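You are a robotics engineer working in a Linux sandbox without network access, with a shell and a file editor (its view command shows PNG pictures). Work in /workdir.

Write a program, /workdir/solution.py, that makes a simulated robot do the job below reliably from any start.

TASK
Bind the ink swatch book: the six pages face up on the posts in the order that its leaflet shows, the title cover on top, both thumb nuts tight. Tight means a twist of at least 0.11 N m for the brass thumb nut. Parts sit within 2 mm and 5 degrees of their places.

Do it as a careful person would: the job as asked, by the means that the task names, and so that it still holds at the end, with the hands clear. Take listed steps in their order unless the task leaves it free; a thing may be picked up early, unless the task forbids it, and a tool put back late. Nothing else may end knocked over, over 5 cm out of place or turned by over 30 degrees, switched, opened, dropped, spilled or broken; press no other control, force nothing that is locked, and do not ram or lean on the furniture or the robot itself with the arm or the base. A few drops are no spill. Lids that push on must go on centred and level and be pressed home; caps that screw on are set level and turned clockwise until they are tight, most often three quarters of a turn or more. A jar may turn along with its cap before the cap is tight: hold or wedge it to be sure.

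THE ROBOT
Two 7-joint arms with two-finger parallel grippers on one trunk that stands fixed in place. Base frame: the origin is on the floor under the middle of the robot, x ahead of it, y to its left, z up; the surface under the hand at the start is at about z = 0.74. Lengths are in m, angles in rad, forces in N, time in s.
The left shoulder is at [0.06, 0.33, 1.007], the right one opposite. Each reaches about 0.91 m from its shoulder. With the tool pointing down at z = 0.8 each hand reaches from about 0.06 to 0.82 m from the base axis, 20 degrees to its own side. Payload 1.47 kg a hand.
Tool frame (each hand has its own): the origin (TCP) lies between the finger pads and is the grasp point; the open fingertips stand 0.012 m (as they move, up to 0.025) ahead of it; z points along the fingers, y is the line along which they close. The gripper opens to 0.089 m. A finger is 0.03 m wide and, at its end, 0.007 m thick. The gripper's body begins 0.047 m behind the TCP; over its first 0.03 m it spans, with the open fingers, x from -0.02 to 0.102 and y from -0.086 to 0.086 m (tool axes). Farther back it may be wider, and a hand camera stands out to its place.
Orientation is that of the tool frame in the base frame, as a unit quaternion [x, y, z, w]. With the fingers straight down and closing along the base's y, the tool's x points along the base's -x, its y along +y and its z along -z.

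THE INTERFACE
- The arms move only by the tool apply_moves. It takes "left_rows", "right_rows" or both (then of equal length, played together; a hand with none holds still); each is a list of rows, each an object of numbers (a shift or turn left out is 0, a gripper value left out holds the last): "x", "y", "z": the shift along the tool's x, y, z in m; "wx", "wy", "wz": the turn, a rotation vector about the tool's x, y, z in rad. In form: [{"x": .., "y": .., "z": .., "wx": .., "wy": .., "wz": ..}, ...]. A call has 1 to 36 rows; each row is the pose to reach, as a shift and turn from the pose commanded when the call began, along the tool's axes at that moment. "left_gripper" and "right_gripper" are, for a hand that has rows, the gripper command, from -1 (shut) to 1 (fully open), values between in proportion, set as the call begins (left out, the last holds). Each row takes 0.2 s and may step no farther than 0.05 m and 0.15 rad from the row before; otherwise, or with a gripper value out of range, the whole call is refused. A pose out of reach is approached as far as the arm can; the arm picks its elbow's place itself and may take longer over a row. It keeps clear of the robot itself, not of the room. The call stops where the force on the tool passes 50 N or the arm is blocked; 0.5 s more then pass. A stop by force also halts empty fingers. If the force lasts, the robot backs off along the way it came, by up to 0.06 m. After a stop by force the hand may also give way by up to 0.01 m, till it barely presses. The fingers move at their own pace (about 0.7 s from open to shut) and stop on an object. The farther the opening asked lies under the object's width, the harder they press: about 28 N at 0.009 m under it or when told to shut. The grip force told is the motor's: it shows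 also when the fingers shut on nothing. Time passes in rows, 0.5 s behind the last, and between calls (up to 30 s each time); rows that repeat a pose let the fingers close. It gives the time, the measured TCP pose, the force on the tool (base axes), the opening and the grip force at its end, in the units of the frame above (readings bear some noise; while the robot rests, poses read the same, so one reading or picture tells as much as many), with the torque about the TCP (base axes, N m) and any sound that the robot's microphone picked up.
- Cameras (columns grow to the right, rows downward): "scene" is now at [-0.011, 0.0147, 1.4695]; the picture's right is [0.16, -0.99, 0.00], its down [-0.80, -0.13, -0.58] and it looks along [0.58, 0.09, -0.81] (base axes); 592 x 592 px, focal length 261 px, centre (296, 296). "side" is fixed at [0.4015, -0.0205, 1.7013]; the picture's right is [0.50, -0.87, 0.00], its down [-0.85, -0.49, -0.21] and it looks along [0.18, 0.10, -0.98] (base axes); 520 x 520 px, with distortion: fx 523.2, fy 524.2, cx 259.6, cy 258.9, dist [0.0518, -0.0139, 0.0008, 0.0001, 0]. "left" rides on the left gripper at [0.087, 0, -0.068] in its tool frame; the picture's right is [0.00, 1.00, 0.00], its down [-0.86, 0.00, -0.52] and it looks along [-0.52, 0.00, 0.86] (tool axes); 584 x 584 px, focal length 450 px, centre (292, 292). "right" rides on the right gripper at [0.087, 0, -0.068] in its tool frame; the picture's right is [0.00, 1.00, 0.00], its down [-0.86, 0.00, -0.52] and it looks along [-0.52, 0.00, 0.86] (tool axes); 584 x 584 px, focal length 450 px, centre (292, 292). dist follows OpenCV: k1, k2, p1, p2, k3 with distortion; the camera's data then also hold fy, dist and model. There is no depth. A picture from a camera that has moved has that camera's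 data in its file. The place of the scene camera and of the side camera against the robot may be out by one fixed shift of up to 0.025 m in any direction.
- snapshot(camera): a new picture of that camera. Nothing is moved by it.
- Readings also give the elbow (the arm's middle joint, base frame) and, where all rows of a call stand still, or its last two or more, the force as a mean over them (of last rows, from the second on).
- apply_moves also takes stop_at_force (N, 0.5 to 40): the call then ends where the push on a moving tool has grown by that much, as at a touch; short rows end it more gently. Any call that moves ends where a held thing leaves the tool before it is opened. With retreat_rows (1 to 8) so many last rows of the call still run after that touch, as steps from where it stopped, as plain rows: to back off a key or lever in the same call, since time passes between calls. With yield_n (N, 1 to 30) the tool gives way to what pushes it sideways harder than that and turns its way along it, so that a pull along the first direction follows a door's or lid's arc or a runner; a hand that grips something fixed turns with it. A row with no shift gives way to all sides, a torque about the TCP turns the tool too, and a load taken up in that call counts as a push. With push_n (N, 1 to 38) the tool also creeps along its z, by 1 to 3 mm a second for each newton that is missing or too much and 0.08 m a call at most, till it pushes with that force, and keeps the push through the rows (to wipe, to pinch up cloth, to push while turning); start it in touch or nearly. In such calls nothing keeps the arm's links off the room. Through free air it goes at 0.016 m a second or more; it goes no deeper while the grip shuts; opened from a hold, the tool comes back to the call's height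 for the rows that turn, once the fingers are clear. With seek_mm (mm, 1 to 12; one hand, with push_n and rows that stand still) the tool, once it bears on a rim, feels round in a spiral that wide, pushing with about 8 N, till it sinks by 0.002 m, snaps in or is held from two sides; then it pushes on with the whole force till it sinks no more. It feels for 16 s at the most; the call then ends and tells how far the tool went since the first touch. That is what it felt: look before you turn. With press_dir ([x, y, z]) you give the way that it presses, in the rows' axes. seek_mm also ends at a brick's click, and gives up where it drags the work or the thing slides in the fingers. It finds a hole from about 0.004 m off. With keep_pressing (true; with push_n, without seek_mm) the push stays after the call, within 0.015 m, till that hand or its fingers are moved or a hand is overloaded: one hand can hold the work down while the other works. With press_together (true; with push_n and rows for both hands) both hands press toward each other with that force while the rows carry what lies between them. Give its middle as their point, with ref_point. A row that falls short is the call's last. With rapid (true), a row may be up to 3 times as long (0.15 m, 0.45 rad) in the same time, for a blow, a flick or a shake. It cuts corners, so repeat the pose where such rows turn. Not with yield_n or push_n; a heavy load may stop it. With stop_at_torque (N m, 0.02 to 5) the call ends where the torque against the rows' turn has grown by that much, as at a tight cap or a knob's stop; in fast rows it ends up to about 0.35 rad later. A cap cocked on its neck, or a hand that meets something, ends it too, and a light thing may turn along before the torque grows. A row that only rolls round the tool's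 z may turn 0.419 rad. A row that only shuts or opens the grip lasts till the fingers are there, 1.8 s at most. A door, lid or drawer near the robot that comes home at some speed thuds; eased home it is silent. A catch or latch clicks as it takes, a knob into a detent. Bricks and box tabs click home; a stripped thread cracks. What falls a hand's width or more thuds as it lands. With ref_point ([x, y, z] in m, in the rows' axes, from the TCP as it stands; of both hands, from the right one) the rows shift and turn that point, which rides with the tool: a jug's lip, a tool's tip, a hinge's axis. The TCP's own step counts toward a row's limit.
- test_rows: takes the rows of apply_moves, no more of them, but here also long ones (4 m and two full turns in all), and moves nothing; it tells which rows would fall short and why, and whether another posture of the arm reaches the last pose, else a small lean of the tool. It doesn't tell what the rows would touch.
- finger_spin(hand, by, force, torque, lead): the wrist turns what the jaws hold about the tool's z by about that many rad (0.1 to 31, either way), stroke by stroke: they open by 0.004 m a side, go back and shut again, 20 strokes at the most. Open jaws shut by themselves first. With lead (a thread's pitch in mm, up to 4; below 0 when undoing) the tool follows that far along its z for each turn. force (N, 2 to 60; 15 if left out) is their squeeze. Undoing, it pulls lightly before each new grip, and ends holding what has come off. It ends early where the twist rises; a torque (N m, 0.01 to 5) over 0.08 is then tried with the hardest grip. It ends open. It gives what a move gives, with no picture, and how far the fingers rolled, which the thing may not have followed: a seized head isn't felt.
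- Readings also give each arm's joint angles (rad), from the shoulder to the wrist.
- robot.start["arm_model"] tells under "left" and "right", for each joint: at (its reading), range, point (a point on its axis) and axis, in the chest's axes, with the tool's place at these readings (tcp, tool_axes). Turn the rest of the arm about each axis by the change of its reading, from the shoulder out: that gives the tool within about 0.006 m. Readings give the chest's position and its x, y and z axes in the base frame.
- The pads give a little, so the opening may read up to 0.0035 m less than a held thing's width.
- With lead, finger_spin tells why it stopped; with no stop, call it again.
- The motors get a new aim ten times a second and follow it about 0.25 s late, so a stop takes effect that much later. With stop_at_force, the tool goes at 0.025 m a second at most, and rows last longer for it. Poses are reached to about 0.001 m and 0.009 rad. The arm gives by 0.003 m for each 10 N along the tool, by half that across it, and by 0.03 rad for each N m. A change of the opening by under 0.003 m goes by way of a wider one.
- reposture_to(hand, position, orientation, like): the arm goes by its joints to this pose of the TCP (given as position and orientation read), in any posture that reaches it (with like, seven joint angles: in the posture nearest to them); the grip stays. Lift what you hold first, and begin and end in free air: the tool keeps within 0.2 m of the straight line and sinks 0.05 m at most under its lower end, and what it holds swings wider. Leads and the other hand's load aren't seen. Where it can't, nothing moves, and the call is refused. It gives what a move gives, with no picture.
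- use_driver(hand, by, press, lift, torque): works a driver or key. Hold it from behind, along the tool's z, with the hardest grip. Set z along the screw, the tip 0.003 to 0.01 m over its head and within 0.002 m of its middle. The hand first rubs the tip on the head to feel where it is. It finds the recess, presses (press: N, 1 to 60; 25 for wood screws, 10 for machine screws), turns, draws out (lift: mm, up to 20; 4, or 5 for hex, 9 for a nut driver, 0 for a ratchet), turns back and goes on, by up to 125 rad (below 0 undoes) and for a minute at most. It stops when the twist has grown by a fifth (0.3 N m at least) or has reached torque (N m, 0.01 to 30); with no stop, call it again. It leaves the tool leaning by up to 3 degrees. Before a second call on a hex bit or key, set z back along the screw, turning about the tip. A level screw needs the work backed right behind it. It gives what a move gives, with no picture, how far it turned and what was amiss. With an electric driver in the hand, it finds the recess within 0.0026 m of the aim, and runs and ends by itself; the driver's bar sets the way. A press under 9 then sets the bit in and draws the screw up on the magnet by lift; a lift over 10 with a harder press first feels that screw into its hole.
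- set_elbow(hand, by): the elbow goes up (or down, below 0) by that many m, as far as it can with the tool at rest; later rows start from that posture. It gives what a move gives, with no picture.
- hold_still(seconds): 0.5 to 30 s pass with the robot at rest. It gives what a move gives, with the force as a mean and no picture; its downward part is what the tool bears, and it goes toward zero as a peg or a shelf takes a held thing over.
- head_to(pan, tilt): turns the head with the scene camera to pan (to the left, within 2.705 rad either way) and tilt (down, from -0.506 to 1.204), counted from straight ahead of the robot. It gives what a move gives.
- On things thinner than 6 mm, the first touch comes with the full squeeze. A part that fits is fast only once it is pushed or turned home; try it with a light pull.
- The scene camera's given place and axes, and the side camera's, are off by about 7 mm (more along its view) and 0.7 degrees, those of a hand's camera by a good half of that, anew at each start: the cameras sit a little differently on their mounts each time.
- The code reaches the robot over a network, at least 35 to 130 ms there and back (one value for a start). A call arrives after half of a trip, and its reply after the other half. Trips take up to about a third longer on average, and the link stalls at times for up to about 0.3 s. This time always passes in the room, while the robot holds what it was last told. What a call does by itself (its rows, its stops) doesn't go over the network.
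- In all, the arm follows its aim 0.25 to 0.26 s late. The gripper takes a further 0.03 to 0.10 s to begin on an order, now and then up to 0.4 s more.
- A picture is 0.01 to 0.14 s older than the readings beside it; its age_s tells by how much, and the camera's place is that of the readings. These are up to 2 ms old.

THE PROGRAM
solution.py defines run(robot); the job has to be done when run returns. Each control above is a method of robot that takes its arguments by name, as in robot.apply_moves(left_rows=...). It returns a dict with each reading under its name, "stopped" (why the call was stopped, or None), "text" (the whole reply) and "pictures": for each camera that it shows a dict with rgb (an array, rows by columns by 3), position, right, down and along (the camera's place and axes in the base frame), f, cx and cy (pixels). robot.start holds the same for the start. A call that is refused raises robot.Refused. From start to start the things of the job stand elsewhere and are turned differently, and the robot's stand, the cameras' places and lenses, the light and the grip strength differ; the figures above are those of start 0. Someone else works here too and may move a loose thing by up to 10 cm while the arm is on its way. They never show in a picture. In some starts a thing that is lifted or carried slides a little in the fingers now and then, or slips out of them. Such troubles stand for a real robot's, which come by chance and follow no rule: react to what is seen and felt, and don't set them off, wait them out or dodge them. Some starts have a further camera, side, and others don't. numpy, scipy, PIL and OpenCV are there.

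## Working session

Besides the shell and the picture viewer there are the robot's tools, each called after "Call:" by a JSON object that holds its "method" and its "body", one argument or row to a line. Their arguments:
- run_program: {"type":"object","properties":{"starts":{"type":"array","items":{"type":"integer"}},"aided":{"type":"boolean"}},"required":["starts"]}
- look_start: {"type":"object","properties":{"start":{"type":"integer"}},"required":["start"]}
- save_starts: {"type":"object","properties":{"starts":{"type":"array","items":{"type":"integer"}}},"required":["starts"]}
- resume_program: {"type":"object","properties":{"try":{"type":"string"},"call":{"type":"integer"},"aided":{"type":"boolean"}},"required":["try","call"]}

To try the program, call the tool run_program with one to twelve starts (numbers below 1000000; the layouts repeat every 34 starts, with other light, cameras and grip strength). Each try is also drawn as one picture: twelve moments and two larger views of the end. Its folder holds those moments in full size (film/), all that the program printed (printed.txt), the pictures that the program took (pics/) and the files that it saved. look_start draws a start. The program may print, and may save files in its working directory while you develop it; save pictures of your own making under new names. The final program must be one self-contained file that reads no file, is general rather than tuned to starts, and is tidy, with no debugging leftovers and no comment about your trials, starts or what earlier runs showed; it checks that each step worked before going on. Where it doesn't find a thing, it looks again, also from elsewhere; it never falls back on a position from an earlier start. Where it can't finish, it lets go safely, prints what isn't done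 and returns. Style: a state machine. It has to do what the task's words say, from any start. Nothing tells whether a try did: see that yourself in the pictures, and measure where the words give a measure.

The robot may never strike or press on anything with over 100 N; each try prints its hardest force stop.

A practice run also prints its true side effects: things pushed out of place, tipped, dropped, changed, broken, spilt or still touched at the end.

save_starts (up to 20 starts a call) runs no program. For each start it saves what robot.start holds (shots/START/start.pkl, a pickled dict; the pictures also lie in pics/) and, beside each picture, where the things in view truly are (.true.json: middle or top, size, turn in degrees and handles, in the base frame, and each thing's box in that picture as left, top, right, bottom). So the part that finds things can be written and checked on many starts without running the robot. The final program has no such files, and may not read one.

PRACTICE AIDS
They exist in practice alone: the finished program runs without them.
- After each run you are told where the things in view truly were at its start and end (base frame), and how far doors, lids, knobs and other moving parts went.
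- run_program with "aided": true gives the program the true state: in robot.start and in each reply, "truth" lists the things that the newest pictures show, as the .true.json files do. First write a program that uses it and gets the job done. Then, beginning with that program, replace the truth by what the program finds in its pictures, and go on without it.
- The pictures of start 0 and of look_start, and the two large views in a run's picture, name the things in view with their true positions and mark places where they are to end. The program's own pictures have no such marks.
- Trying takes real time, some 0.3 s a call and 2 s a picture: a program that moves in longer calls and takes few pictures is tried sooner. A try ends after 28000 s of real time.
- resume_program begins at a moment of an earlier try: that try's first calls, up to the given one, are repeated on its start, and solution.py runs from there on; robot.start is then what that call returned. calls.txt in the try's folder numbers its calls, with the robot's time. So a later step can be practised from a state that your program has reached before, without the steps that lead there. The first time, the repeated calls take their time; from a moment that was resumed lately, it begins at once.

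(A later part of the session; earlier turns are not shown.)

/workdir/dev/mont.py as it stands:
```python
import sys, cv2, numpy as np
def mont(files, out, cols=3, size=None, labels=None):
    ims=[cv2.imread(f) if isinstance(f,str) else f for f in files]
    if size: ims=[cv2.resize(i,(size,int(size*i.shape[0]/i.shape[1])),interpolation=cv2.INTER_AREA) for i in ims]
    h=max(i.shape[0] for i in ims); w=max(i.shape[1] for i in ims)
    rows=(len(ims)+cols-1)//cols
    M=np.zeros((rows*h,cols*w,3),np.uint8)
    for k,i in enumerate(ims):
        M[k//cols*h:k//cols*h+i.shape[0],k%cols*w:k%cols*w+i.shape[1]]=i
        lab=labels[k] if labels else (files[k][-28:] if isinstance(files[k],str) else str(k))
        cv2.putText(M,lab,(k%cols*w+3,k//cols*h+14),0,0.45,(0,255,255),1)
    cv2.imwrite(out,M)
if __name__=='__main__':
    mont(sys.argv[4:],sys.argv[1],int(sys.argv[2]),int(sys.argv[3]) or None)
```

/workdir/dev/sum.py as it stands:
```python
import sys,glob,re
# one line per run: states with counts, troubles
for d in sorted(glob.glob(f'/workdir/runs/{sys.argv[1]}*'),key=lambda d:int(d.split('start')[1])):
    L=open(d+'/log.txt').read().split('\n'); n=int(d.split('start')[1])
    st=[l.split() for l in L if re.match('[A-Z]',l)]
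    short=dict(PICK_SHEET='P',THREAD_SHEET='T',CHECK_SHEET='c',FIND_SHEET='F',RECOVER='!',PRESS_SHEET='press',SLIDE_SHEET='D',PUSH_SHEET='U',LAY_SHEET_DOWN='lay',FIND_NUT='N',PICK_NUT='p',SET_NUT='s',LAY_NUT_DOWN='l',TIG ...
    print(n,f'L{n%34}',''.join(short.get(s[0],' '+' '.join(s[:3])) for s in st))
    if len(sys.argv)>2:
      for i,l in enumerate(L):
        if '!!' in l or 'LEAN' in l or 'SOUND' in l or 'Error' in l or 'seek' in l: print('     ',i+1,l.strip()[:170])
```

Call:
{"method": "run_program", "body": {
  "starts": [181,184,187,190,193,196,199,202,205,208,211,214],
  "aided": true
}}

```text
start 181: the program ran to its end; ended at 1117 s after 511 calls; force stops 0; side effects: none; picture: runs/019_start181/film.png
truly, at the start (base frame, m): black swatch page middle [0.54, -0.18, 0.761], turned 3.0 degrees; purple swatch page middle [0.54, 0.135, 0.761], turned -2.0 degrees; blue swatch page middle [0.54, -0.265, 0.761], turned 178.0 degrees; teal swatch page middle [0.54, 0.305, 0.761], turned 1.0 degrees; green swatch page middle [0.54, 0.22, 0.761], turned -178.0 degrees; red swatch page middle [0.54, -0.095, 0.761], turned -3.0 degrees; title cover middle [0.66, 0.1, 0.761], turned -93.0 degrees; brass thumb nut middle [0.363, 0.091, 0.745], turned 103.0 degrees; brass thumb nut middle [0.61, 0.012, 0.757], turned 94.0 degrees; post cover middle [0.55, 0.02, 0.767], turned -90.0 degrees; grey project board middle [0.585, 0.02, 0.75], turned -90.0 degrees
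truly, at the end (base frame, m): black swatch page middle [0.55, 0.02, 0.756], turned -90.0 degrees; purple swatch page middle [0.55, 0.02, 0.759], turned -90.0 degrees; blue swatch page middle [0.551, 0.019, 0.761], turned -89.0 degrees; teal swatch page middle [0.55, 0.02, 0.764], turned -89.0 degrees; green swatch page middle [0.55, 0.019, 0.766], turned -89.0 degrees; red swatch page middle [0.55, 0.019, 0.768], turned -89.0 degrees; title cover middle [0.55, 0.019, 0.771], turned -89.0 degrees; brass thumb nut middle [0.567, -0.012, 0.778], turned 50.0 degrees; brass thumb nut middle [0.567, 0.052, 0.778], turned -160.0 degrees; address label middle [0.525, 0.71, 0.815], turned -90.0 degrees; label feeder middle [0.566, 0.71, 0.777], turned -90.0 degrees; post cover middle [0.55, 0.02, 0.767], turned -89.0 degrees; grey project board middle [0.585, 0.02, 0.75], turned -90.0 degrees

start 184: the program ran to its end; ended at 890 s after 414 calls; force stops 0; side effects: none; picture: runs/019_start184/film.png
truly, at the start (base frame, m): black swatch page middle [0.54, -0.13, 0.761], turned 3.0 degrees; purple swatch page middle [0.54, 0.185, 0.761], turned -2.0 degrees; blue swatch page middle [0.54, -0.215, 0.761], turned 178.0 degrees; teal swatch page middle [0.54, 0.355, 0.761], turned 1.0 degrees; green swatch page middle [0.54, 0.27, 0.761], turned -178.0 degrees; red swatch page middle [0.54, -0.045, 0.761], turned -3.0 degrees; title cover middle [0.66, 0.15, 0.761], turned -93.0 degrees; brass thumb nut middle [0.722, 0.199, 0.745], turned -15.0 degrees; brass thumb nut middle [0.718, -0.022, 0.749], turned 115.0 degrees; post cover middle [0.55, 0.07, 0.767], turned -90.0 degrees; grey project board middle [0.585, 0.07, 0.75], turned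 -90.0 degrees
truly, at the end (base frame, m): black swatch page middle [0.549, 0.069, 0.756], turned -89.0 degrees; purple swatch page middle [0.549, 0.07, 0.759], turned -89.0 degrees; blue swatch page middle [0.55, 0.069, 0.761], turned -88.0 degrees; teal swatch page middle [0.55, 0.07, 0.764], turned -88.0 degrees; green swatch page middle [0.55, 0.07, 0.766], turned -89.0 degrees; red swatch page middle [0.55, 0.07, 0.768], turned -89.0 degrees; title cover middle [0.55, 0.069, 0.771], turned -89.0 degrees; brass thumb nut middle [0.567, 0.102, 0.778], turned 79.0 degrees; brass thumb nut middle [0.567, 0.038, 0.778], turned 14.0 degrees; address label middle [0.525, 0.76, 0.815], turned -90.0 degrees; label feeder middle [0.566, 0.76, 0.777], turned -90.0 degrees; post cover middle [0.55, 0.07, 0.767], turned -89.0 degrees; swatch book leaflet middle [0.866, 0.17, 0.873], turned -87.0 degrees; grey project board middle [0.585, 0.07, 0.75], turned -90.0 degrees

start 187: the program ran to its end; ended at 3035 s after 1453 calls; force stops 0; side effects: none; picture: runs/019_start187/film.png
truly, at the start (base frame, m): black swatch page middle [0.54, -0.08, 0.761], turned 3.0 degrees; purple swatch page middle [0.54, 0.235, 0.761], turned -2.0 degrees; blue swatch page middle [0.54, -0.165, 0.761], turned 178.0 degrees; teal swatch page middle [0.54, 0.405, 0.761], turned 1.0 degrees; green swatch page middle [0.54, 0.32, 0.761], turned -178.0 degrees; red swatch page middle [0.54, 0.005, 0.761], turned -3.0 degrees; title cover middle [0.66, 0.2, 0.761], turned -93.0 degrees; brass thumb nut middle [0.489, 0.159, 0.757], turned -70.0 degrees; brass thumb nut middle [0.446, 0.047, 0.745], turned 13.0 degrees; post cover middle [0.55, 0.12, 0.767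], turned -90.0 degrees; grey project board middle [0.585, 0.12, 0.75], turned -90.0 degrees
truly, at the end (base frame, m): black swatch page middle [0.549, 0.12, 0.756], turned -90.0 degrees; purple swatch page middle [0.549, 0.12, 0.759], turned -90.0 degrees; blue swatch page middle [0.55, 0.12, 0.761], turned -90.0 degrees; teal swatch page middle [0.55, 0.119, 0.763], turned -90.0 degrees; green swatch page middle [0.549, 0.12, 0.766], turned -90.0 degrees; red swatch page middle [0.549, 0.12, 0.768], turned -90.0 degrees; title cover middle [0.549, 0.119, 0.771], turned -90.0 degrees; brass thumb nut middle [0.497, 0.089, 0.757], turned -81.0 degrees; brass thumb nut middle [0.489, 0.071, 0.762], turned -18.0 degrees; address label middle [0.525, 0.81, 0.815], turned -90.0 degrees; label feeder middle [0.566, 0.81, 0.777], turned -90.0 degrees; post cover middle [0.549, 0.12, 0.767], turned -90.0 degrees; grey project board middle [0.585, 0.12, 0.75], turned -90.0 degrees
Not done (FIND_NUT was tried too often (last: dropped on purpose)). Sheets not bound: none. Nuts not tight: 2.

start 190: the program ran to its end; ended at 1016 s after 452 calls; force stops 0; side effects: none; picture: runs/019_start190/film.png
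truly, at the start (base frame, m): black swatch page middle [0.59, -0.18, 0.761], turned 3.0 degrees; purple swatch page middle [0.59, 0.135, 0.761], turned -2.0 degrees; blue swatch page middle [0.59, -0.265, 0.761], turned 178.0 degrees; teal swatch page middle [0.59, 0.305, 0.761], turned 1.0 degrees; green swatch page middle [0.59, 0.22, 0.761], turned -178.0 degrees; red swatch page middle [0.59, -0.095, 0.761], turned -3.0 degrees; title cover middle [0.71, 0.1, 0.761], turned -93.0 degrees; brass thumb nut middle [0.695, 0.24, 0.757], turned 139.0 degrees; brass thumb nut middle [0.537, 0.007, 0.757], turned -126.0 degrees; post cover middle [0.6, 0.02, 0.767], turned -90.0 degrees; grey project board middle [0.635, 0.02, 0.75], turned -90.0 degrees
truly, at the end (base frame, m): black swatch page middle [0.6, 0.02, 0.756], turned -90.0 degrees; purple swatch page middle [0.6, 0.02, 0.759], turned -90.0 degrees; blue swatch page middle [0.6, 0.02, 0.761], turned -90.0 degrees; teal swatch page middle [0.6, 0.02, 0.764], turned -90.0 degrees; green swatch page middle [0.6, 0.021, 0.766], turned -90.0 degrees; red swatch page middle [0.6, 0.019, 0.768], turned -90.0 degrees; title cover middle [0.6, 0.019, 0.771], turned -90.0 degrees; brass thumb nut middle [0.617, -0.012, 0.778], turned 39.0 degrees; brass thumb nut middle [0.617, 0.052, 0.778], turned 167.0 degrees; address label middle [0.575, 0.71, 0.815], turned -90.0 degrees; label feeder middle [0.616, 0.71, 0.777], turned -90.0 degrees; post cover middle [0.6, 0.02, 0.767], turned -89.0 degrees; grey project board middle [0.635, 0.02, 0.75], turned -90.0 degrees

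start 193: the program ran to its end; ended at 1180 s after 555 calls; force stops 0; side effects: none; picture: runs/019_start193/film.png
truly, at the start (base frame, m): black swatch page middle [0.64, -0.13, 0.761], turned 3.0 degrees; purple swatch page middle [0.64, 0.185, 0.761], turned -2.0 degrees; blue swatch page middle [0.64, -0.215, 0.761], turned 178.0 degrees; teal swatch page middle [0.64, 0.355, 0.761], turned 1.0 degrees; green swatch page middle [0.64, 0.27, 0.761], turned -178.0 degrees; red swatch page middle [0.64, -0.045, 0.761], turned -3.0 degrees; title cover middle [0.76, 0.15, 0.761], turned -93.0 degrees; brass thumb nut middle [0.537, -0.196, 0.745], turned 147.0 degrees; brass thumb nut middle [0.515, -0.073, 0.745], turned -74.0 degrees; post cover middle [0.65, 0.07, 0.767], turned -90.0 degrees; grey project board middle [0.685, 0.07, 0.75], turned -90.0 degrees
truly, at the end (base frame, m): black swatch page middle [0.65, 0.07, 0.756], turned -89.0 degrees; purple swatch page middle [0.651, 0.069, 0.759], turned -90.0 degrees; blue swatch page middle [0.651, 0.071, 0.761], turned -90.0 degrees; teal swatch page middle [0.651, 0.07, 0.764], turned -90.0 degrees; green swatch page middle [0.651, 0.069, 0.766], turned -90.0 degrees; red swatch page middle [0.651, 0.071, 0.768], turned -90.0 degrees; title cover middle [0.651, 0.071, 0.771], turned -90.0 degrees; brass thumb nut middle [0.69, 0.04, 0.759], turned -47.0 degrees; brass thumb nut middle [0.667, 0.102, 0.778], turned -17.0 degrees; address label middle [0.626, 0.76, 0.815], turned -90.0 degrees; label feeder middle [0.666, 0.76, 0.777], turned -90.0 degrees; post cover middle [0.65, 0.07, 0.767], turned -90.0 degrees
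Not done (FIND_NUT was tried too often (last: a nut can't be grasped where it lies)). Sheets not bound: none. Nuts not tight: 2.

start 196: the program ran to its end; ended at 1104 s after 506 calls; force stops 0; side effects: none; picture: runs/019_start196/film.png
truly, at the start (base frame, m): black swatch page middle [0.54, -0.23, 0.761], turned 3.0 degrees; purple swatch page middle [0.54, 0.085, 0.761], turned -2.0 degrees; blue swatch page middle [0.54, -0.315, 0.761], turned 178.0 degrees; teal swatch page middle [0.54, 0.255, 0.761], turned 1.0 degrees; green swatch page middle [0.54, 0.17, 0.761], turned -178.0 degrees; red swatch page middle [0.54, -0.145, 0.761], turned -3.0 degrees; title cover middle [0.66, 0.05, 0.761], turned -93.0 degrees; brass thumb nut middle [0.665, -0.22, 0.757], turned -95.0 degrees; brass thumb nut middle [0.438, -0.376, 0.745], turned -84.0 degrees; post cover middle [0.55, -0.03, 0.767], turned -90.0 degrees; grey project board middle [0.585, -0.03, 0.75], turned -90.0 degrees
truly, at the end (base frame, m): black swatch page middle [0.55, -0.029, 0.756], turned -90.0 degrees; purple swatch page middle [0.55, -0.029, 0.759], turned -90.0 degrees; blue swatch page middle [0.55, -0.029, 0.761], turned -90.0 degrees; teal swatch page middle [0.55, -0.029, 0.764], turned -90.0 degrees; green swatch page middle [0.55, -0.029, 0.766], turned -90.0 degrees; red swatch page middle [0.55, -0.029, 0.768], turned -90.0 degrees; title cover middle [0.55, -0.029, 0.771], turned -90.0 degrees; brass thumb nut middle [0.567, 0.003, 0.778], turned -9.0 degrees; brass thumb nut middle [0.567, -0.061, 0.778], turned -91.0 degrees; address label middle [0.525, 0.66, 0.815], turned -90.0 degrees; label feeder middle [0.566, 0.66, 0.777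], turned -90.0 degrees; post cover middle [0.55, -0.03, 0.767], turned -89.0 degrees; grey project board middle [0.585, -0.03, 0.75], turned -90.0 degrees

start 199: the program ran to its end; ended at 1205 s after 590 calls; force stops 0; side effects: none; picture: runs/019_start199/film.png
truly, at the start (base frame, m): black swatch page middle [0.69, -0.13, 0.761], turned 3.0 degrees; purple swatch page middle [0.69, 0.185, 0.761], turned -2.0 degrees; blue swatch page middle [0.69, -0.215, 0.761], turned 178.0 degrees; teal swatch page middle [0.69, 0.355, 0.761], turned 1.0 degrees; green swatch page middle [0.69, 0.27, 0.761], turned -178.0 degrees; red swatch page middle [0.69, -0.045, 0.761], turned -3.0 degrees; title cover middle [0.81, 0.15, 0.761], turned -93.0 degrees; brass thumb nut middle [0.78, -0.165, 0.757], turned -40.0 degrees; brass thumb nut middle [0.618, -0.227, 0.757], turned -90.0 degrees; post cover middle [0.7, 0.07, 0.767], turned -90.0 degrees; grey project board middle [0.735, 0.07, 0.75], turned -90.0 degrees
truly, at the end (base frame, m): black swatch page middle [0.7, 0.07, 0.756], turned -90.0 degrees; purple swatch page middle [0.7, 0.07, 0.759], turned -90.0 degrees; blue swatch page middle [0.7, 0.069, 0.761], turned -89.0 degrees; teal swatch page middle [0.701, 0.07, 0.764], turned -90.0 degrees; green swatch page middle [0.7, 0.07, 0.766], turned -90.0 degrees; red swatch page middle [0.7, 0.07, 0.768], turned -90.0 degrees; title cover middle [0.701, 0.069, 0.771], turned -90.0 degrees; brass thumb nut middle [0.718, 0.102, 0.778], turned -115.0 degrees; brass thumb nut middle [0.718, 0.038, 0.778], turned -85.0 degrees; address label middle [0.675, 0.76, 0.815], turned -90.0 degrees; label feeder middle [0.716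, 0.76, 0.777], turned -90.0 degrees

start 202: the program ran to its end; ended at 915 s after 389 calls; force stops 0; side effects: none; picture: runs/019_start202/film.png
truly, at the start (base frame, m): black swatch page middle [0.54, -0.18, 0.761], turned 3.0 degrees; purple swatch page middle [0.54, 0.135, 0.761], turned -2.0 degrees; blue swatch page middle [0.54, -0.265, 0.761], turned 178.0 degrees; teal swatch page middle [0.54, 0.305, 0.761], turned 1.0 degrees; green swatch page middle [0.54, 0.22, 0.761], turned -178.0 degrees; red swatch page middle [0.54, -0.095, 0.761], turned -3.0 degrees; title cover middle [0.66, 0.1, 0.761], turned -93.0 degrees; brass thumb nut middle [0.642, -0.254, 0.757], turned 59.0 degrees; brass thumb nut middle [0.696, -0.086, 0.757], turned 28.0 degrees; post cover middle [0.55, 0.02, 0.767], turned -90.0 degrees; grey project board middle [0.585, 0.02, 0.75], turned -90.0 degrees
truly, at the end (base frame, m): black swatch page middle [0.55, 0.019, 0.756], turned -89.0 degrees; purple swatch page middle [0.55, 0.02, 0.759], turned -89.0 degrees; blue swatch page middle [0.55, 0.02, 0.761], turned -90.0 degrees; teal swatch page middle [0.55, 0.02, 0.764], turned -90.0 degrees; green swatch page middle [0.55, 0.02, 0.766], turned -90.0 degrees; red swatch page middle [0.55, 0.019, 0.768], turned -89.0 degrees; title cover middle [0.55, 0.02, 0.771], turned -89.0 degrees; brass thumb nut middle [0.567, -0.012, 0.778], turned 17.0 degrees; brass thumb nut middle [0.567, 0.052, 0.778], turned 11.0 degrees; address label middle [0.525, 0.71, 0.815], turned -90.0 degrees; label feeder middle [0.566, 0.71, 0.777], turned -90.0 degrees; post cover middle [0.55, 0.02, 0.767], turned -90.0 degrees; grey project board middle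 [0.585, 0.02, 0.75], turned -90.0 degrees

start 205: the program ran to its end; ended at 875 s after 426 calls; force stops 0; side effects: none; picture: runs/019_start205/film.png
truly, at the start (base frame, m): black swatch page middle [0.59, -0.18, 0.761], turned 3.0 degrees; purple swatch page middle [0.59, 0.135, 0.761], turned -2.0 degrees; blue swatch page middle [0.59, -0.265, 0.761], turned 178.0 degrees; teal swatch page middle [0.59, 0.305, 0.761], turned 1.0 degrees; green swatch page middle [0.59, 0.22, 0.761], turned -178.0 degrees; red swatch page middle [0.59, -0.095, 0.761], turned -3.0 degrees; title cover middle [0.71, 0.1, 0.761], turned -93.0 degrees; brass thumb nut middle [0.729, 0.254, 0.757], turned -156.0 degrees; brass thumb nut middle [0.668, -0.267, 0.757], turned 31.0 degrees; post cover middle [0.6, 0.02, 0.767], turned -90.0 degrees; grey project board middle [0.635, 0.02, 0.75], turned -90.0 degrees
truly, at the end (base frame, m): black swatch page middle [0.6, 0.019, 0.756], turned -89.0 degrees; purple swatch page middle [0.6, 0.019, 0.759], turned -89.0 degrees; blue swatch page middle [0.6, 0.019, 0.761], turned -89.0 degrees; teal swatch page middle [0.6, 0.019, 0.764], turned -89.0 degrees; green swatch page middle [0.6, 0.019, 0.766], turned -89.0 degrees; red swatch page middle [0.6, 0.019, 0.768], turned -89.0 degrees; title cover middle [0.6, 0.019, 0.771], turned -89.0 degrees; brass thumb nut middle [0.617, 0.052, 0.778], turned 147.0 degrees; brass thumb nut middle [0.617, -0.012, 0.778], turned 2.0 degrees; address label middle [0.575, 0.71, 0.815], turned -90.0 degrees; label feeder middle [0.616, 0.71, 0.777], turned -90.0 degrees; post cover middle [0.6, 0.02, 0.767], turned -89.0 degrees; grey project board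 middle [0.635, 0.02, 0.75], turned -90.0 degrees

start 208: the program ran to its end; ended at 1611 s after 695 calls; force stops 0; side effects: none; picture: runs/019_start208/film.png
truly, at the start (base frame, m): black swatch page middle [0.59, -0.18, 0.761], turned 3.0 degrees; purple swatch page middle [0.59, 0.135, 0.761], turned -2.0 degrees; blue swatch page middle [0.59, -0.265, 0.761], turned 178.0 degrees; teal swatch page middle [0.59, 0.305, 0.761], turned 1.0 degrees; green swatch page middle [0.59, 0.22, 0.761], turned -178.0 degrees; red swatch page middle [0.59, -0.095, 0.761], turned -3.0 degrees; title cover middle [0.71, 0.1, 0.761], turned -93.0 degrees; brass thumb nut middle [0.679, -0.248, 0.757], turned -37.0 degrees; brass thumb nut middle [0.678, -0.205, 0.757], turned -103.0 degrees; post cover middle [0.6, 0.02, 0.767], turned -90.0 degrees; grey project board middle [0.635, 0.02, 0.75], turned -90.0 degrees
truly, at the end (base frame, m): black swatch page middle [0.6, 0.02, 0.756], turned -88.0 degrees; purple swatch page middle [0.6, 0.02, 0.759], turned -89.0 degrees; blue swatch page middle [0.6, 0.02, 0.761], turned -89.0 degrees; teal swatch page middle [0.6, 0.02, 0.764], turned -89.0 degrees; green swatch page middle [0.6, 0.019, 0.766], turned -89.0 degrees; red swatch page middle [0.6, 0.02, 0.768], turned -89.0 degrees; title cover middle [0.6, 0.02, 0.771], turned -89.0 degrees; brass thumb nut middle [0.618, -0.012, 0.778], turned 159.0 degrees; brass thumb nut middle [0.617, 0.052, 0.778], turned -116.0 degrees; address label middle [0.575, 0.71, 0.815], turned -90.0 degrees; label feeder middle [0.616, 0.71, 0.777], turned -90.0 degrees; post cover middle [0.6, 0.02, 0.767], turned -89.0 degrees; grey project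 board middle [0.635, 0.02, 0.75], turned -90.0 degrees

start 211: the program ran to its end; ended at 1145 s after 562 calls; force stops 0; side effects: none; picture: runs/019_start211/film.png
truly, at the start (base frame, m): black swatch page middle [0.69, -0.18, 0.761], turned 3.0 degrees; purple swatch page middle [0.69, 0.135, 0.761], turned -2.0 degrees; blue swatch page middle [0.69, -0.265, 0.761], turned 178.0 degrees; teal swatch page middle [0.69, 0.305, 0.761], turned 1.0 degrees; green swatch page middle [0.69, 0.22, 0.761], turned -178.0 degrees; red swatch page middle [0.69, -0.095, 0.761], turned -3.0 degrees; title cover middle [0.81, 0.1, 0.761], turned -93.0 degrees; brass thumb nut middle [0.555, 0.084, 0.745], turned 69.0 degrees; brass thumb nut middle [0.602, -0.287, 0.748], turned -101.0 degrees; post cover middle [0.7, 0.02, 0.767], turned -90.0 degrees; grey project board middle [0.735, 0.02, 0.75], turned -90.0 degrees
truly, at the end (base frame, m): black swatch page middle [0.7, 0.02, 0.756], turned -90.0 degrees; purple swatch page middle [0.7, 0.02, 0.759], turned -90.0 degrees; blue swatch page middle [0.701, 0.021, 0.761], turned -90.0 degrees; teal swatch page middle [0.7, 0.021, 0.764], turned -90.0 degrees; green swatch page middle [0.701, 0.02, 0.766], turned -90.0 degrees; red swatch page middle [0.7, 0.021, 0.768], turned -90.0 degrees; title cover middle [0.7, 0.02, 0.771], turned -90.0 degrees; brass thumb nut middle [0.717, 0.052, 0.778], turned -27.0 degrees; brass thumb nut middle [0.717, -0.049, 0.762], turned -110.0 degrees; address label middle [0.675, 0.71, 0.815], turned -90.0 degrees; label feeder middle [0.716, 0.71, 0.777], turned -90.0 degrees
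Not done (FIND_NUT was tried too often (last: a nut can't be grasped where it lies)). Sheets not bound: none. Nuts not tight: 2.

start 214: the program ran to its end; ended at 730 s after 461 calls; force stops 0; side effects: none; picture: runs/019_start214/film.png
truly, at the start (base frame, m): black swatch page middle [0.59, -0.13, 0.761], turned 3.0 degrees; purple swatch page middle [0.59, 0.185, 0.761], turned -2.0 degrees; blue swatch page middle [0.59, -0.215, 0.761], turned 178.0 degrees; teal swatch page middle [0.59, 0.355, 0.761], turned 1.0 degrees; green swatch page middle [0.59, 0.27, 0.761], turned -178.0 degrees; red swatch page middle [0.59, -0.045, 0.761], turned -3.0 degrees; title cover middle [0.71, 0.15, 0.761], turned -93.0 degrees; brass thumb nut middle [0.769, -0.03, 0.748], turned 100.0 degrees; brass thumb nut middle [0.516, 0.056, 0.757], turned -166.0 degrees; post cover middle [0.6, 0.07, 0.767], turned -90.0 degrees; grey project board middle [0.635, 0.07, 0.75], turned -90.0 degrees
truly, at the end (base frame, m): black swatch page middle [0.599, 0.07, 0.756], turned -90.0 degrees; purple swatch page middle [0.599, 0.07, 0.759], turned -90.0 degrees; blue swatch page middle [0.599, 0.07, 0.761], turned -90.0 degrees; teal swatch page middle [0.599, 0.07, 0.764], turned -90.0 degrees; green swatch page middle [0.6, 0.07, 0.766], turned -91.0 degrees; red swatch page middle [0.6, 0.069, 0.769], turned -90.0 degrees; title cover middle [0.669, 0.159, 0.753], turned -93.0 degrees; brass thumb nut middle [0.769, -0.03, 0.748], turned 101.0 degrees; brass thumb nut middle [0.516, 0.056, 0.757], turned -166.0 degrees; address label middle [0.575, 0.76, 0.815], turned -90.0 degrees; label feeder middle [0.616, 0.76, 0.777], turned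 -90.0 degrees; post cover middle [0.6, 0.07, 0.767], turned -90.0 degrees; grey project board middle [0.635, 0.07, 0.75], turned -90.0 degrees
Not done (PICK_SHEET was tried too often (last: the title sheet can't be grasped where it lies)). Sheets not bound: title. Nuts not tight: 2.
```

```bash
cd /workdir; python3 dev/sum.py 019 | cut -c1-420; grep -c BUG runs/019*/log.txt | grep -v ':0'; grep -A12 SHIFT runs/019*/log.txt | grep SHIFT; grep -h -A8 '^FIND_POSTS' runs/019*/log.txt | grep measure_cover
```

```text
181 L11 S R C C PT!FPTc PT!FPPTc PTc PTc PT!FPTc PTTTTTTTlay FIND_POSTS red t329FPTc PT!FPUFc FIND_POSTS title t408c Nps! Npl! NplNplNpso o o Nps! NplNplNpso o o t t I. END t1117 real2020
184 L14 S R C C PT!FPTc PTc PTc PT!FPTc PT!FPTc PTTTTTTc FIND_POSTS red t288c PTc Nps! NplNpso o o NplNps! Npso o t t I. END t890 real1662
187 L17 S R C C PT!FPUFPTc PTTTTc FIND_POSTS purple t174c PT!FPTc PT!FPT! Refused: row 2T!TTc FIND_POSTS teal t300c PT!FPTc PT!FPUFc PTTTTTTTlay FIND_POSTS title t458FPTc Nps! NpNpNpNpNpNpNpNpNpNpNpNpNpNpNpNpNpNpNpN. END t3035 real3902
190 L20 S R C C PTc PT!FPTc PTc PTTTTc FIND_POSTS teal t202c PTc PT!FPUFPTc PT!FPUFcpresscpresscFPPP!FPTc Nps! Npso o o NpNps! NplNpso o o t t I. END t1016 real1781
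193 L23 S R C C PTTTTTTTlay FIND_POSTS black t122FPTc PT!FPTcpressc PTc PT!Fcpressc PTc PT!FPUFPFPFPUFPTc PT!FPTc Nps! NplNpso o o NplNplNps! NpNpNpNpNpNpNpNpNpNpNpNpNpNpNpNpNpN. END t1180 real1826
196 L26 S R C C PTc PT!FPUFPTc PT!FPTc PTTTTTTTlay FIND_POSTS teal t271FPTc PTc PTc PT!FPUFPUFPUFPTc Nps! NplNpso o o NplNplNplNps! Npso o o t t I. END t1104 real1887
199 L29 S R C C PT!FPTc PTTc PT!FPPFP!FP!layFPUFPTTc PTTTTTTTlay!FPTTTTTTTlay FIND_POSTS teal t413FPTc PTcpressc PTc PT!FPUFPUFc FIND_POSTS title t556c Nps! NplNpso o o Nps! Npso o o t t I. END t1205 real2106
202 L32 S R C C PTc PTc PT!FPTc PTTTc FIND_POSTS teal t199c PT!FPTc PTc PT!FPUFPTc Nps! Npso o o Nps! NplNpso o o t t I. END t915 real1715
205 L1 S R C C PT!FPTc PTc PTTTTTTTlay FIND_POSTS blue t183FPTc PTc PTcpressc PT!FPTTTTc FIND_POSTS red t332c PT!FPTc Nps! Npso o Nps! Npso o o t t I. END t875 real1632
208 L4 S R C C PT!FPTc PT!FPUFPTc PT!FcpresscFPUFPTc PTTTTTTTlay FIND_POSTS teal t353FPTc PTc PT!FPUFPTc PT!FPPTc NpNps! NplNpso o o Nps! NpNpNpNpNpNpNpNpNpNpNplNpl! Npl! NplNps! Npso o o t t I. END t1611 real2539
211 L7 S R C C PTc PTTTTTTTlay FIND_POSTS purple t159FPTTTTc FIND_POSTS purple t214c PT!FPUFPUFPTTc PT!FPTTc PTc PTTTTc FIND_POSTS red t440c P!FPTc Nps! Npso o o Nps! NpNpNpNpNpNpNpNpNpNpNpNpNpNpNpNpNpNpNpN. END t1145 real1795
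214 L10 S R C C PT!FPUFPTc PTTc PT!FPTc PT!FPUFPTTTTc FIND_POSTS teal t302c PTTTTTTTlay FIND_POSTS green t366FPTc PTTc PT!FPUFPFPFPFPFPUFPFPFPUFPFPFPUFPFPPPPPFPUFP. END t730 real1315
runs/019_start187/log.txt:1
runs/019_start181/log.txt:      SHIFT [3.3 3.1 0. ]
runs/019_start184/log.txt:      SHIFT [-0.4  2.8  0. ]
runs/019_start187/log.txt:      SHIFT [0.4 2.4 0. ]
runs/019_start190/log.txt:      SHIFT [-1.2 -2.2  0. ]
runs/019_start193/log.txt:      SHIFT [-3.7  1.3  0. ]
runs/019_start196/log.txt:      SHIFT [-2.8  1.9  0. ]
runs/019_start199/log.txt:      SHIFT [ 0.3 -2.5  0. ]
runs/019_start202/log.txt:      SHIFT [-2.1  1.6  0. ]
runs/019_start205/log.txt:      SHIFT [ 2.7 -0.3  0. ]
runs/019_start208/log.txt:      SHIFT [ 1.9 -2.1  0. ]
runs/019_start211/log.txt:      SHIFT [-0.  -3.4  0. ]
runs/019_start214/log.txt:      SHIFT [-2.1  2.4  0. ]
      measure_cover: [550.5  20.1 756. ] yaw-90.3 tilt0.0 s0.91 T[551.  20. 767.] yaw-90.0 tilt0
      measure_cover: [550.5  20.  756. ] yaw-89.9 tilt0.0 s0.93 T[550.  20. 767.] yaw-90.0 tilt0
      measure_cover: [550.3  70.5 756.5] yaw-89.8 tilt0.0 s0.91 T[550.  71. 767.] yaw-90.0 tilt0
      measure_cover: [549.9 120.4 755.8] yaw-90.1 tilt0.0 s0.92 T[550. 121. 767.] yaw-90.0 tilt0
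      measure_cover: [549.7 120.6 755.8] yaw-90.3 tilt0.0 s0.89 T[550. 121. 767.] yaw-90.0 tilt0
      measure_cover: [549.1 120.5 755.8] yaw-90.2 tilt0.0 s0.93 T[549. 121. 767.] yaw-90.0 tilt0
      measure_cover: [599.7  19.6 756. ] yaw-90.0 tilt0.0 s0.90 T[599.  20. 767.] yaw-90.0 tilt0
      measure_cover: [650.5  69.9 755. ] yaw-89.9 tilt0.0 s0.93 T[650.  70. 767.] yaw-90.0 tilt0
      measure_cover: [550.3 -30.1 756.4] yaw-90.3 tilt0.0 s0.86 T[550. -30. 767.] yaw-90.0 tilt0
      measure_cover: [699.4  69.3 755.8] yaw-90.2 tilt0.0 s0.91 T[700.  70. 767.] yaw-90.0 tilt0
      measure_cover: [699.3  69.6 755.8] yaw-90.1 tilt0.0 s0.97 T[700.  70. 767.] yaw-90.0 tilt0
      measure_cover: [549.6  21.4 756.2] yaw-90.0 tilt0.0 s0.95 T[549.  21. 767.] yaw-90.0 tilt0
      measure_cover: [600.7  20.8 756. ] yaw-90.1 tilt0.0 s0.70 T[600.  20. 767.] yaw-90.0 tilt0
      measure_cover: [600.9  20.7 756.1] yaw-90.2 tilt0.0 s0.94 T[600.  20. 767.] yaw-90.0 tilt0
      measure_cover: [600.3  20.4 756.9] yaw-89.9 tilt0.0 s0.94 T[601.  20. 767.] yaw-90.0 tilt0
      measure_cover: [700.9  19.1 755.7] yaw-89.9 tilt0.0 s0.92 T[701.  20. 767.] yaw-90.0 tilt0
      measure_cover: [701.2  20.  755.7] yaw-90.1 tilt0.0 s0.90 T[701.  20. 767.] yaw-90.0 tilt0
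      measure_cover: [700.7  20.2 755.7] yaw-90.1 tilt0.0 s0.95 T[701.  21. 767.] yaw-90.0 tilt0
      measure_cover: [600.   70.8 756.9] yaw-90.0 tilt0.0 s0.91 T[600.  70. 767.] yaw-90.0 tilt0
      measure_cover: [599.6  71.4 756.9] yaw-90.0 tilt0.0 s0.88 T[599.  71. 767.] yaw-90.0 tilt0
```

```bash
cd /workdir; cat dev/brief.py | head -30; grep -n -A14 "BUG" runs/019_start187/log.txt | cut -c1-220 | head -30; grep -n "^[A-Z]" runs/019_start187/log.txt | sed -n 30,75p
```

```text
import sys,re,glob
# brief.py RUN FROM TO : compact log
d=glob.glob(f'/workdir/runs/{sys.argv[1]}')[0]; L=open(d+'/log.txt').read().split('\n')
a=sys.argv[2]; a=int(a) if a.isdigit() else next(i for i,l in enumerate(L) if re.search(a,l))+1
n=int(sys.argv[3]); allmoves=len(sys.argv)>4; out=0
job=None
for i,l in enumerate(L[a-1:],a):
    if re.match('[A-Z]',l): job=l.split()[1] if len(l.split())>1 else job
    if 'apply_' in l or 'set_el' in l:
        if not allmoves and not re.search('STOP|t_force|push_n|n1 ',l): continue
        l=re.sub(r'el\[.*?\] q\[.*?\]','',l); l=l.replace('apply_ ','').replace('; the commanded pose is now the measured one','')
        l=re.sub(r'ess_dir=\[.*?\]','',l); l=re.sub(r'stopped in (row \d+) \(\w+ hand\)',r'\1',l)
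    if 'LOOK' in l and not allmoves: l=' '.join(l.split()[1:3])
    if 'find_sheets' in l: l='  find '+';'.join(p for p in l.split(':',1)[1].split(';') if job in p)
    if 'see_held' in l or 'brass_spots' in l or '>>' in l: continue
    l=re.sub(r' real\d+','',l); l=re.sub(r' \d+\.\ds:',':',l); l=re.sub(r' +',' ',l)
    print(l[:170],end=' ' if l.startswith('LOOK') else '\n'); out+=1
    if out>=n: print('next line',i+1); break
315:  BUG Error on.py", line 339, in move
316-    stopped = self.play(poses[:count], opening, **options)
317-  File "solution.py", line 308, in play
318-    return self.act("apply_moves", **options)["stopped"]
319-           ~~~~~~~~^^^^^^^^^^^^^^^^^^^^^^^^^^
320-  File "solution.py", line 297, in act
321-    return self.rig.act(control, **arguments)
322-           ~~~~~~~~~~~~^^^^^^^^^^^^^^^^^^^^^^
323-  File "solution.py", line 2098, in _act2
324-    r = _act(self, control, **k); _S['n'] += 1
325-  File "solution.py", line 395, in act
326-    self.reading = {**self.reading, **getattr(self.robot, control)(**arguments)}
327-                                      ~~~~~~~~~~~~~~~~~~~~~~~~~~~~^^^^^^^^^^^^^
221:PICK_SHEET blue t187 c116 real295
235:THREAD_SHEET blue t198 c124 real312
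238:RECOVER blue t202 c126 real319 !! dropped on purpose
240:FIND_SHEET blue t203 c127 real320
245:PICK_SHEET blue t206 c129 real337
259:THREAD_SHEET blue t228 c137 real368
271:CHECK_SHEET blue t238 c144 real386
274:CHOOSE blue t238 c145 real387
275:PICK_SHEET teal t238 c145 real387
288:THREAD_SHEET teal t247 c152 real403
291:RECOVER teal t252 c154 real409 !! dropped on purpose
293:FIND_SHEET teal t253 c155 real410
298:PICK_SHEET teal t256 c157 real422
313:THREAD_SHEET teal t277 c166 real449
314:RECOVER teal t277 c166 real449 !! row 2 steps farther than a row can; nothing moved
333:Refused: row 2 steps farther than a row can; nothing moved
336:THREAD_SHEET teal t278 c167 real451
337:RECOVER teal t278 c167 real451 !! the arm fell short of its way
340:THREAD_SHEET teal t282 c169 real458
363:THREAD_SHEET teal t293 c181 real483
375:CHECK_SHEET teal t300 c188 real498
378:FIND_POSTS teal t300 c189 real500
385:CHECK_SHEET teal t310 c194 real513
389:CHOOSE teal t313 c196 real519
390:PICK_SHEET green t313 c196 real519
404:THREAD_SHEET green t324 c204 real539
407:RECOVER green t327 c206 real544 !! dropped on purpose
409:FIND_SHEET green t328 c207 real545
414:PICK_SHEET green t330 c209 real554
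427:THREAD_SHEET green t343 c216 real572
439:CHECK_SHEET green t353 c223 real592
442:CHOOSE green t353 c224 real593
443:PICK_SHEET red t353 c224 real593
456:THREAD_SHEET red t362 c231 real610
459:RECOVER red t367 c233 real616 !! dropped on purpose
461:FIND_SHEET red t368 c234 real617
466:PICK_SHEET red t371 c236 real628
468:PUSH_SHEET red t371 c236 real629
475:FIND_SHEET red t389 c241 real654
480:CHECK_SHEET red t392 c243 real664
484:CHOOSE red t401 c245 real675
485:PICK_SHEET title t401 c245 real675
499:THREAD_SHEET title t414 c253 real693
514:THREAD_SHEET title t420 c260 real705
528:THREAD_SHEET title t425 c267 real715
546:THREAD_SHEET title t431 c276 real731
```

```bash
cd /workdir; sed -n 306,313p runs/019_start187/log.txt | cut -c1-220;  sed -n 334,362p runs/019_start187/log.txt | cut -c1-200| grep -v "LOOK\|see_held"; python3 dev/brief.py 019_start187 499 50
```

```text
    c162 t272 apply_ r n2 [533.1  96.9 813.5] y-81 p-32 r24 o63.6 g0 F[-0.3 -0.6 -0.7] el[ 24.3 -23.6 122.4] q[ 0.4  0.6  0.4 -2.6]  
    c163 t275 apply_ r n10 [532.2  97.4 795.6] y-81 p-32 r25 o63.6 g0 F[0.1 0.8 0.5] el[ 25.4 -23.5 121.3] q[ 0.3  0.6  0.5 -2.7] t_force=3.5 
    c164 t276 apply_ r n1 [532.2  97.4 795.6] y-81 p-32 r25 o51.9 g28 F[ 0.6 -0.3  0.1] el[ 25.4 -23.5 121. ] q[ 0.3  0.6  0.5 -2.7] gripper=-0.1 
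    c165 t277 apply_ r n2 [532.4  96.4 825.4] y-81 p-32 r25 o51.9 g29 F[-1.2 -0.9 -0.2] el[ 23.4 -24.2 122.8] q[ 0.4  0.6  0.4 -2.5]  
    c166 LOOK v56 r [533.   96.  825.3] y-81 p-32 r25
      refit_sheet 0.0s: teal [540.5 112.  803.2] yaw-81.6 tilt24.8 s0.89/0.82 T[541. 112. 801.] yaw-82.0 tilt25
      see_held_sheet: grip [-2.4 -0.1 28.3]
THREAD_SHEET teal t277 c166 real449

    c167 t278 apply_ r n2 [532.1  97.3 853.9] y-81 p-32 r25 o51.9 g28 F[-0.4  0.1  1.2] el[ 21.8 -24.3 124. ] q[ 0.4  0.5  0.4 -2.4]  
THREAD_SHEET teal t278 c167 real451
RECOVER teal t278 c167 real451 !! the arm fell short of its way
    c168 t279 apply_ r n4 [532.8  95.6 971.1] y-81 p-32 r25 o51.9 g28 F[-0.3 -0.1 -0.8] el[ 16.4 -26.5 127.9] q[ 0.5  0.2  0.2 -1.9]  
    c169 t282 repost r n0 [ 559.7 -264.5  971.8] y-180 p0 r0 o51.9 g28 F[-0.4  0.  -0.5] el[ 14.4 -31.7 129.4] q[ 0.2  0.1 -0.1  0.1]  
THREAD_SHEET teal t282 c169 real458
    c170 t286 apply_ r n15 [552.  103.4 821.7] y-91 p-40 r0 o51.9 g28 F[-0.9  0.  -0.4] el[ 28.  -27.3 120.2] q[ 0.1  0.7  0.6 -1.6]  
    c171 t287 set_el r n0 [552.9 103.3 822.5] y-91 p-40 r0 o51.9 g28 F[0.2 0.4 0.2] el[ 25.4 -24.2 121. ] q[ 0.3  0.6  0.3 -1.7] by=0.01 
      refit_sheet 0.0s: teal [553.4 119.5 798.2] yaw-91.3 tilt3.1 s0.99/0.82 T[554. 119. 796.] yaw-91.0 tilt3
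    c173 t288 apply_ r n2 [550.7 104.1 811. ] y-90 p-43 r0 o51.9 g28 F[ 0.5  0.  -0.3] el[ 26.8 -24.6 120.5] q[ 0.3  0.7  0.4 -1.8]  
      refit_sheet 0.0s: teal [551.3 121.3 787.5] yaw-90.3 tilt0.4 s0.98/0.82 T[551. 121. 785.] yaw-90.0 tilt1
    c175 t289 apply_ r n2 [550.  103.2 811.6] y-90 p-44 r-0 o51.9 g28 F[-0.7  0.7 -0.4] el[ 26.8 -25.1 120.6] q[ 0.3  0.7  0.4 -1.8]  
      refit_sheet 0.0s: teal [550.3 120.5 788.3] yaw-90.2 tilt0.5 s0.98/0.82 T[550. 121. 786.] yaw-90.0 tilt0
    c177 t290 apply_ r n2 [551.3 103.1 811.8] y-90 p-43 r0 o51.9 g28 F[ 0.   0.1 -0.4] el[ 26.7 -25.  120.3] q[ 0.3  0.7  0.4 -1.8]  
      refit_sheet 0.0s: teal [551.6 120.6 788.5] yaw-90.2 tilt0.3 s0.98/0.82 T[552. 121. 786.] yaw-90.0 tilt1
    c179 t292 apply_ r n18 [551.2 103.7 807.8] y-90 p-44 r0 o51.9 g27 F[-1.   0.4  0.1] el[ 27.2 -24.9 120.1] q[ 0.3  0.7  0.4 -1.9] t_force=3.5 STOP stopped in row 5 (right hand): the force on the to
    c180 t293 apply_ r n2 [551.1 103.3 820.9] y-90 p-44 r0 o51.9 g28 F[-0.6 -0.5 -0.2] el[ 26.5 -25.4 120.7] q[ 0.3  0.7  0.4 -1.8]  
      refit_sheet 0.0s: teal [551.2 121.  797.2] yaw-89.7 tilt0.2 s0.98/0.81 T[551. 121. 795.] yaw-90.0 tilt0
THREAD_SHEET title t414 c253
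 SHIFT [0.4 2.4 0. ]
LOOK v83  refit_sheet: title [550.4 121.7 796.3] yaw-90.0 tilt0.2 s0.90/0.82 T[551. 122. 794.] yaw-90.0 tilt0
LOOK v84  refit_sheet: title [550.3 123.1 789.6] yaw-90.6 tilt0.1 s0.89/0.82 T[551. 123. 787.] yaw-90.0 tilt0
 c258 t419 l n15 [549.7 123.9 796.8] y-90 p0 r-1 o55.9 g28 F[-1. -0.7 0.2] t_force=3.5 STOP row 9: the force on the tool changed by as much as was asked; the commanded po
LOOK v85  refit_sheet: title [549. 122.4 795.3] yaw-90.1 tilt0.3 s0.90/0.82 T[549. 122. 793.] yaw-90.0 tilt0
THREAD_SHEET title t420 c260
LOOK v86  refit_sheet: title [550.6 123.7 797.7] yaw-90.1 tilt0.2 s0.90/0.82 T[551. 124. 795.] yaw-90.0 tilt1
LOOK v87  refit_sheet: title [549.9 122.4 789.3] yaw-90.2 tilt0.4 s0.89/0.82 T[550. 122. 787.] yaw-90.0 tilt1
 c265 t424 l n15 [549.7 124.1 796.8] y-91 p0 r-1 o55.9 g28 F[ 0.5 -1.7 0.3] t_force=3.5 STOP row 7: the force on the tool changed by as much as was asked; the commanded p
LOOK v88  refit_sheet: title [548.7 122.4 797.1] yaw-90.6 tilt0.3 s0.88/0.82 T[549. 122. 795.] yaw-91.0 tilt0
THREAD_SHEET title t425 c267
LOOK v89  refit_sheet: title [551.7 122.5 797.9] yaw-90.1 tilt0.2 s0.88/0.82 T[552. 123. 795.] yaw-90.0 tilt0
LOOK v90  refit_sheet: title [552. 123.4 789.2] yaw-90.1 tilt0.2 s0.89/0.82 T[552. 123. 786.] yaw-90.0 tilt0
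LOOK v91  refit_sheet: title [551.3 122.6 788.9] yaw-90.1 tilt0.5 s0.89/0.82 T[552. 123. 786.] yaw-90.0 tilt0
 c274 t430 l n14 [552.4 124.4 798.3] y-91 p0 r-1 o55.9 g28 F[-0.6 -0.4 1.9] t_force=3.5 STOP row 6: the force on the tool changed by as much as was asked; the commanded p
LOOK v92  refit_sheet: title [551. 122.7 797.5] yaw-90.6 tilt0.2 s0.88/0.82 T[551. 123. 795.] yaw-91.0 tilt0
THREAD_SHEET title t431 c276
LOOK v93  refit_sheet: title [550.6 124.2 798.7] yaw-90.1 tilt0.2 s0.91/0.82 T[551. 124. 796.] yaw-90.0 tilt0
LOOK v94  refit_sheet: title [549.1 124.1 788.4] yaw-90.2 tilt0.1 s0.89/0.82 T[550. 124. 786.] yaw-90.0 tilt0
LOOK v95  refit_sheet: title [550.5 124.3 789.3] yaw-90.1 tilt0.3 s0.89/0.82 T[551. 124. 787.] yaw-90.0 tilt0
 c283 t436 l n15 [550.8 126. 798. ] y-90 p0 r-1 o55.9 g28 F[ 0. 0.3 -0.1] t_force=3.5 STOP row 6: the force on the tool changed by as much as was asked; the commanded pos
LOOK v96  refit_sheet: title [550.9 123.2 798.7] yaw-90.2 tilt0.3 s0.88/0.82 T[551. 123. 796.] yaw-90.0 tilt1
THREAD_SHEET title t438 c285
LOOK v97  refit_sheet: title [549. 123.3 797.1] yaw-90.7 tilt0.3 s0.90/0.82 T[549. 123. 795.] yaw-91.0 tilt1
LOOK v98  refit_sheet: title [548.8 122.8 788.7] yaw-90.1 tilt0.6 s0.88/0.82 T[549. 123. 786.] yaw-90.0 tilt1
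 c290 t441 l n14 [549.7 125.2 798. ] y-90 p1 r-1 o55.9 g28 F[-0.3 -0.2 -0.4] t_force=3.5 STOP row 5: the force on the tool changed by as much as was asked; the commanded 
LOOK v99  refit_sheet: title [549.6 123.3 798.1] yaw-90.2 tilt0.3 s0.90/0.82 T[550. 123. 796.] yaw-90.0 tilt0
THREAD_SHEET title t442 c292
LOOK v100  refit_sheet: title [549.7 122. 798. ] yaw-90.2 tilt0.3 s0.90/0.82 T[550. 122. 795.] yaw-90.0 tilt0
LOOK v101  refit_sheet: title [549.5 123. 788.6] yaw-90.3 tilt0.3 s0.90/0.82 T[550. 123. 786.] yaw-90.0 tilt0
next line 586
```

```bash
cd /workdir; python3 dev/brief.py 019_start187 'RECOVER 0' 34; echo ------;  python3 dev/brief.py 019_start193 'RECOVER 1' 12; echo -----; python3 dev/brief.py 019_start211 'RECOVER 1' 12
```

```text
RECOVER 0 t525 c352 !! dropped on purpose
CHOOSE 0 t526 c353
FIND_NUT 0 t526 c353
LOOK v121 LOOK v122 LOOK v123  measure_nut: None
LOOK v124  measure_nut: None
LOOK v125  measure_nut: None
LOOK v126 LOOK v127 LOOK v128 LOOK v129  measure_nut: None
LOOK v130  measure_nut: None
LOOK v131  measure_nut: None
LOOK v132 LOOK v133 LOOK v134  measure_nut: None
LOOK v135  measure_nut: None
LOOK v136  measure_nut: None
LOOK v137 LOOK v138 LOOK v139 LOOK v140  measure_nut: [497.2 89. 760.1] tilt3.7 az143 s0.79/1.00 T[497. 89. 757.] yaw-81.0 tilt0 T[489. 71. 762.] yaw-19.0 tilt90
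PICK_NUT 0 t632 c400
next line 806
------
RECOVER 1 t847 c433 !! dropped on purpose
CHOOSE 1 t848 c434
FIND_NUT 1 t848 c434
LOOK v139 LOOK v140 LOOK v141  measure_nut: [690.5 39.5 758.8] tilt166.3 az-127 s0.69/1.00 T[690. 40. 759.] yaw-47.0 tilt168 T[667. 102. 778.] yaw-17.0 tilt0
PICK_NUT 1 t863 c441
 plan_nut_grasp: None
FIND_NUT 1 t863 c441
LOOK v142 LOOK v143 next line 830
-----
RECOVER 1 t772 c426 !! dropped on purpose
CHOOSE 1 t772 c427
FIND_NUT 1 t772 c427
LOOK v150 LOOK v151 LOOK v152  measure_nut: [719.3 -50.5 763.2] tilt89.4 az-20 s0.88/1.00 T[717. 52. 778.] yaw-27.0 tilt0 T[717. -49. 762.] yaw-110.0 tilt90
PICK_NUT 1 t785 c433
 plan_nut_grasp: None
FIND_NUT 1 t785 c433
LOOK v153 LOOK v154 next line 825
```

```bash
cd /workdir; python3 dev/brief.py 019_start208 'RECOVER 1' 42
```

```text
RECOVER 1 t894 c446 !! dropped on purpose
CHOOSE 1 t895 c447
FIND_NUT 1 t895 c447
LOOK v149 LOOK v150 LOOK v151  measure_nut: [653.9 -12.5 757.7] tilt177.2 az-21 s0.84/1.00 T[654. -13. 757.] yaw-159.0 tilt180 T[617. 52. 778.] yaw-111.0 tilt0
PICK_NUT 1 t911 c454
 plan_nut_grasp: None
FIND_NUT 1 t911 c454
LOOK v152 LOOK v153 LOOK v154  measure_nut: [653.8 -12.6 758. ] tilt178.5 az-2 s0.81/1.00 T[654. -13. 757.] yaw-159.0 tilt180 T[617. 52. 778.] yaw-111.0 tilt0
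PICK_NUT 1 t936 c461
 plan_nut_grasp: None
FIND_NUT 1 t936 c461
LOOK v155 LOOK v156 LOOK v157  measure_nut: [653.7 -12.6 757.9] tilt178.2 az-56 s0.88/1.00 T[654. -13. 757.] yaw-159.0 tilt180 T[617. 52. 778.] yaw-111.0 tilt0
PICK_NUT 1 t961 c468
 plan_nut_grasp: None
FIND_NUT 1 t961 c468
LOOK v158 LOOK v159 LOOK v160  measure_nut: [653.8 -12.6 757.7] tilt178.4 az-27 s0.84/1.00 T[654. -13. 757.] yaw-159.0 tilt180 T[617. 52. 778.] yaw-111.0 tilt0
PICK_NUT 1 t986 c475
 plan_nut_grasp: None
FIND_NUT 1 t986 c475
LOOK v161 LOOK v162 LOOK v163  measure_nut: [653.7 -12.4 758.1] tilt178.5 az-18 s0.85/1.00 T[654. -13. 757.] yaw-159.0 tilt180 T[617. 52. 778.] yaw-111.0 tilt0
PICK_NUT 1 t1012 c482
 plan_nut_grasp: None
FIND_NUT 1 t1012 c482
LOOK v164 LOOK v165 LOOK v166  measure_nut: [653.8 -12.7 758. ] tilt178.4 az-39 s0.86/1.00 T[654. -13. 757.] yaw-159.0 tilt180 T[617. 52. 778.] yaw-111.0 tilt0
next line 936
```

```bash
cd /workdir; python3 dev/brief.py 019_start187 806 22; python3 dev/mont.py /tmp/m.png 3 500 runs/019_start187/v121.png runs/019_start187/v123.png runs/019_start187/v140.png runs/019_start193/v140.png runs/019_start211/v151.png runs/019_start208/v150.png
```

```text
 plan_nut_grasp: left [493.2 89. 779.4] y180 p-0 r0 open30 touchFalse then None
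LOOK v141  best_nut: [497.2 89. 760.1] tilt0.0 az-9 s0.85/1.00 T[497. 89. 757.] yaw-81.0 tilt0 T[489. 71. 762.] yaw-19.0 tilt90
 c405 t643 l n10 [492.8 89.5 796.6] y-180 p0 r-0 o29.8 g0 F[-0.4 0.9 0.7] t_force=3.5 STOP row 2: the force on the tool changed by as much as was asked; the commanded pos
FIND_NUT 0 t644 c406
LOOK v142 LOOK v143 LOOK v144  measure_nut: None
LOOK v145  measure_nut: None
LOOK v146  measure_nut: None
LOOK v147 LOOK v148 LOOK v149 LOOK v150  measure_nut: None
LOOK v151  measure_nut: None
LOOK v152  measure_nut: None
next line 883
```

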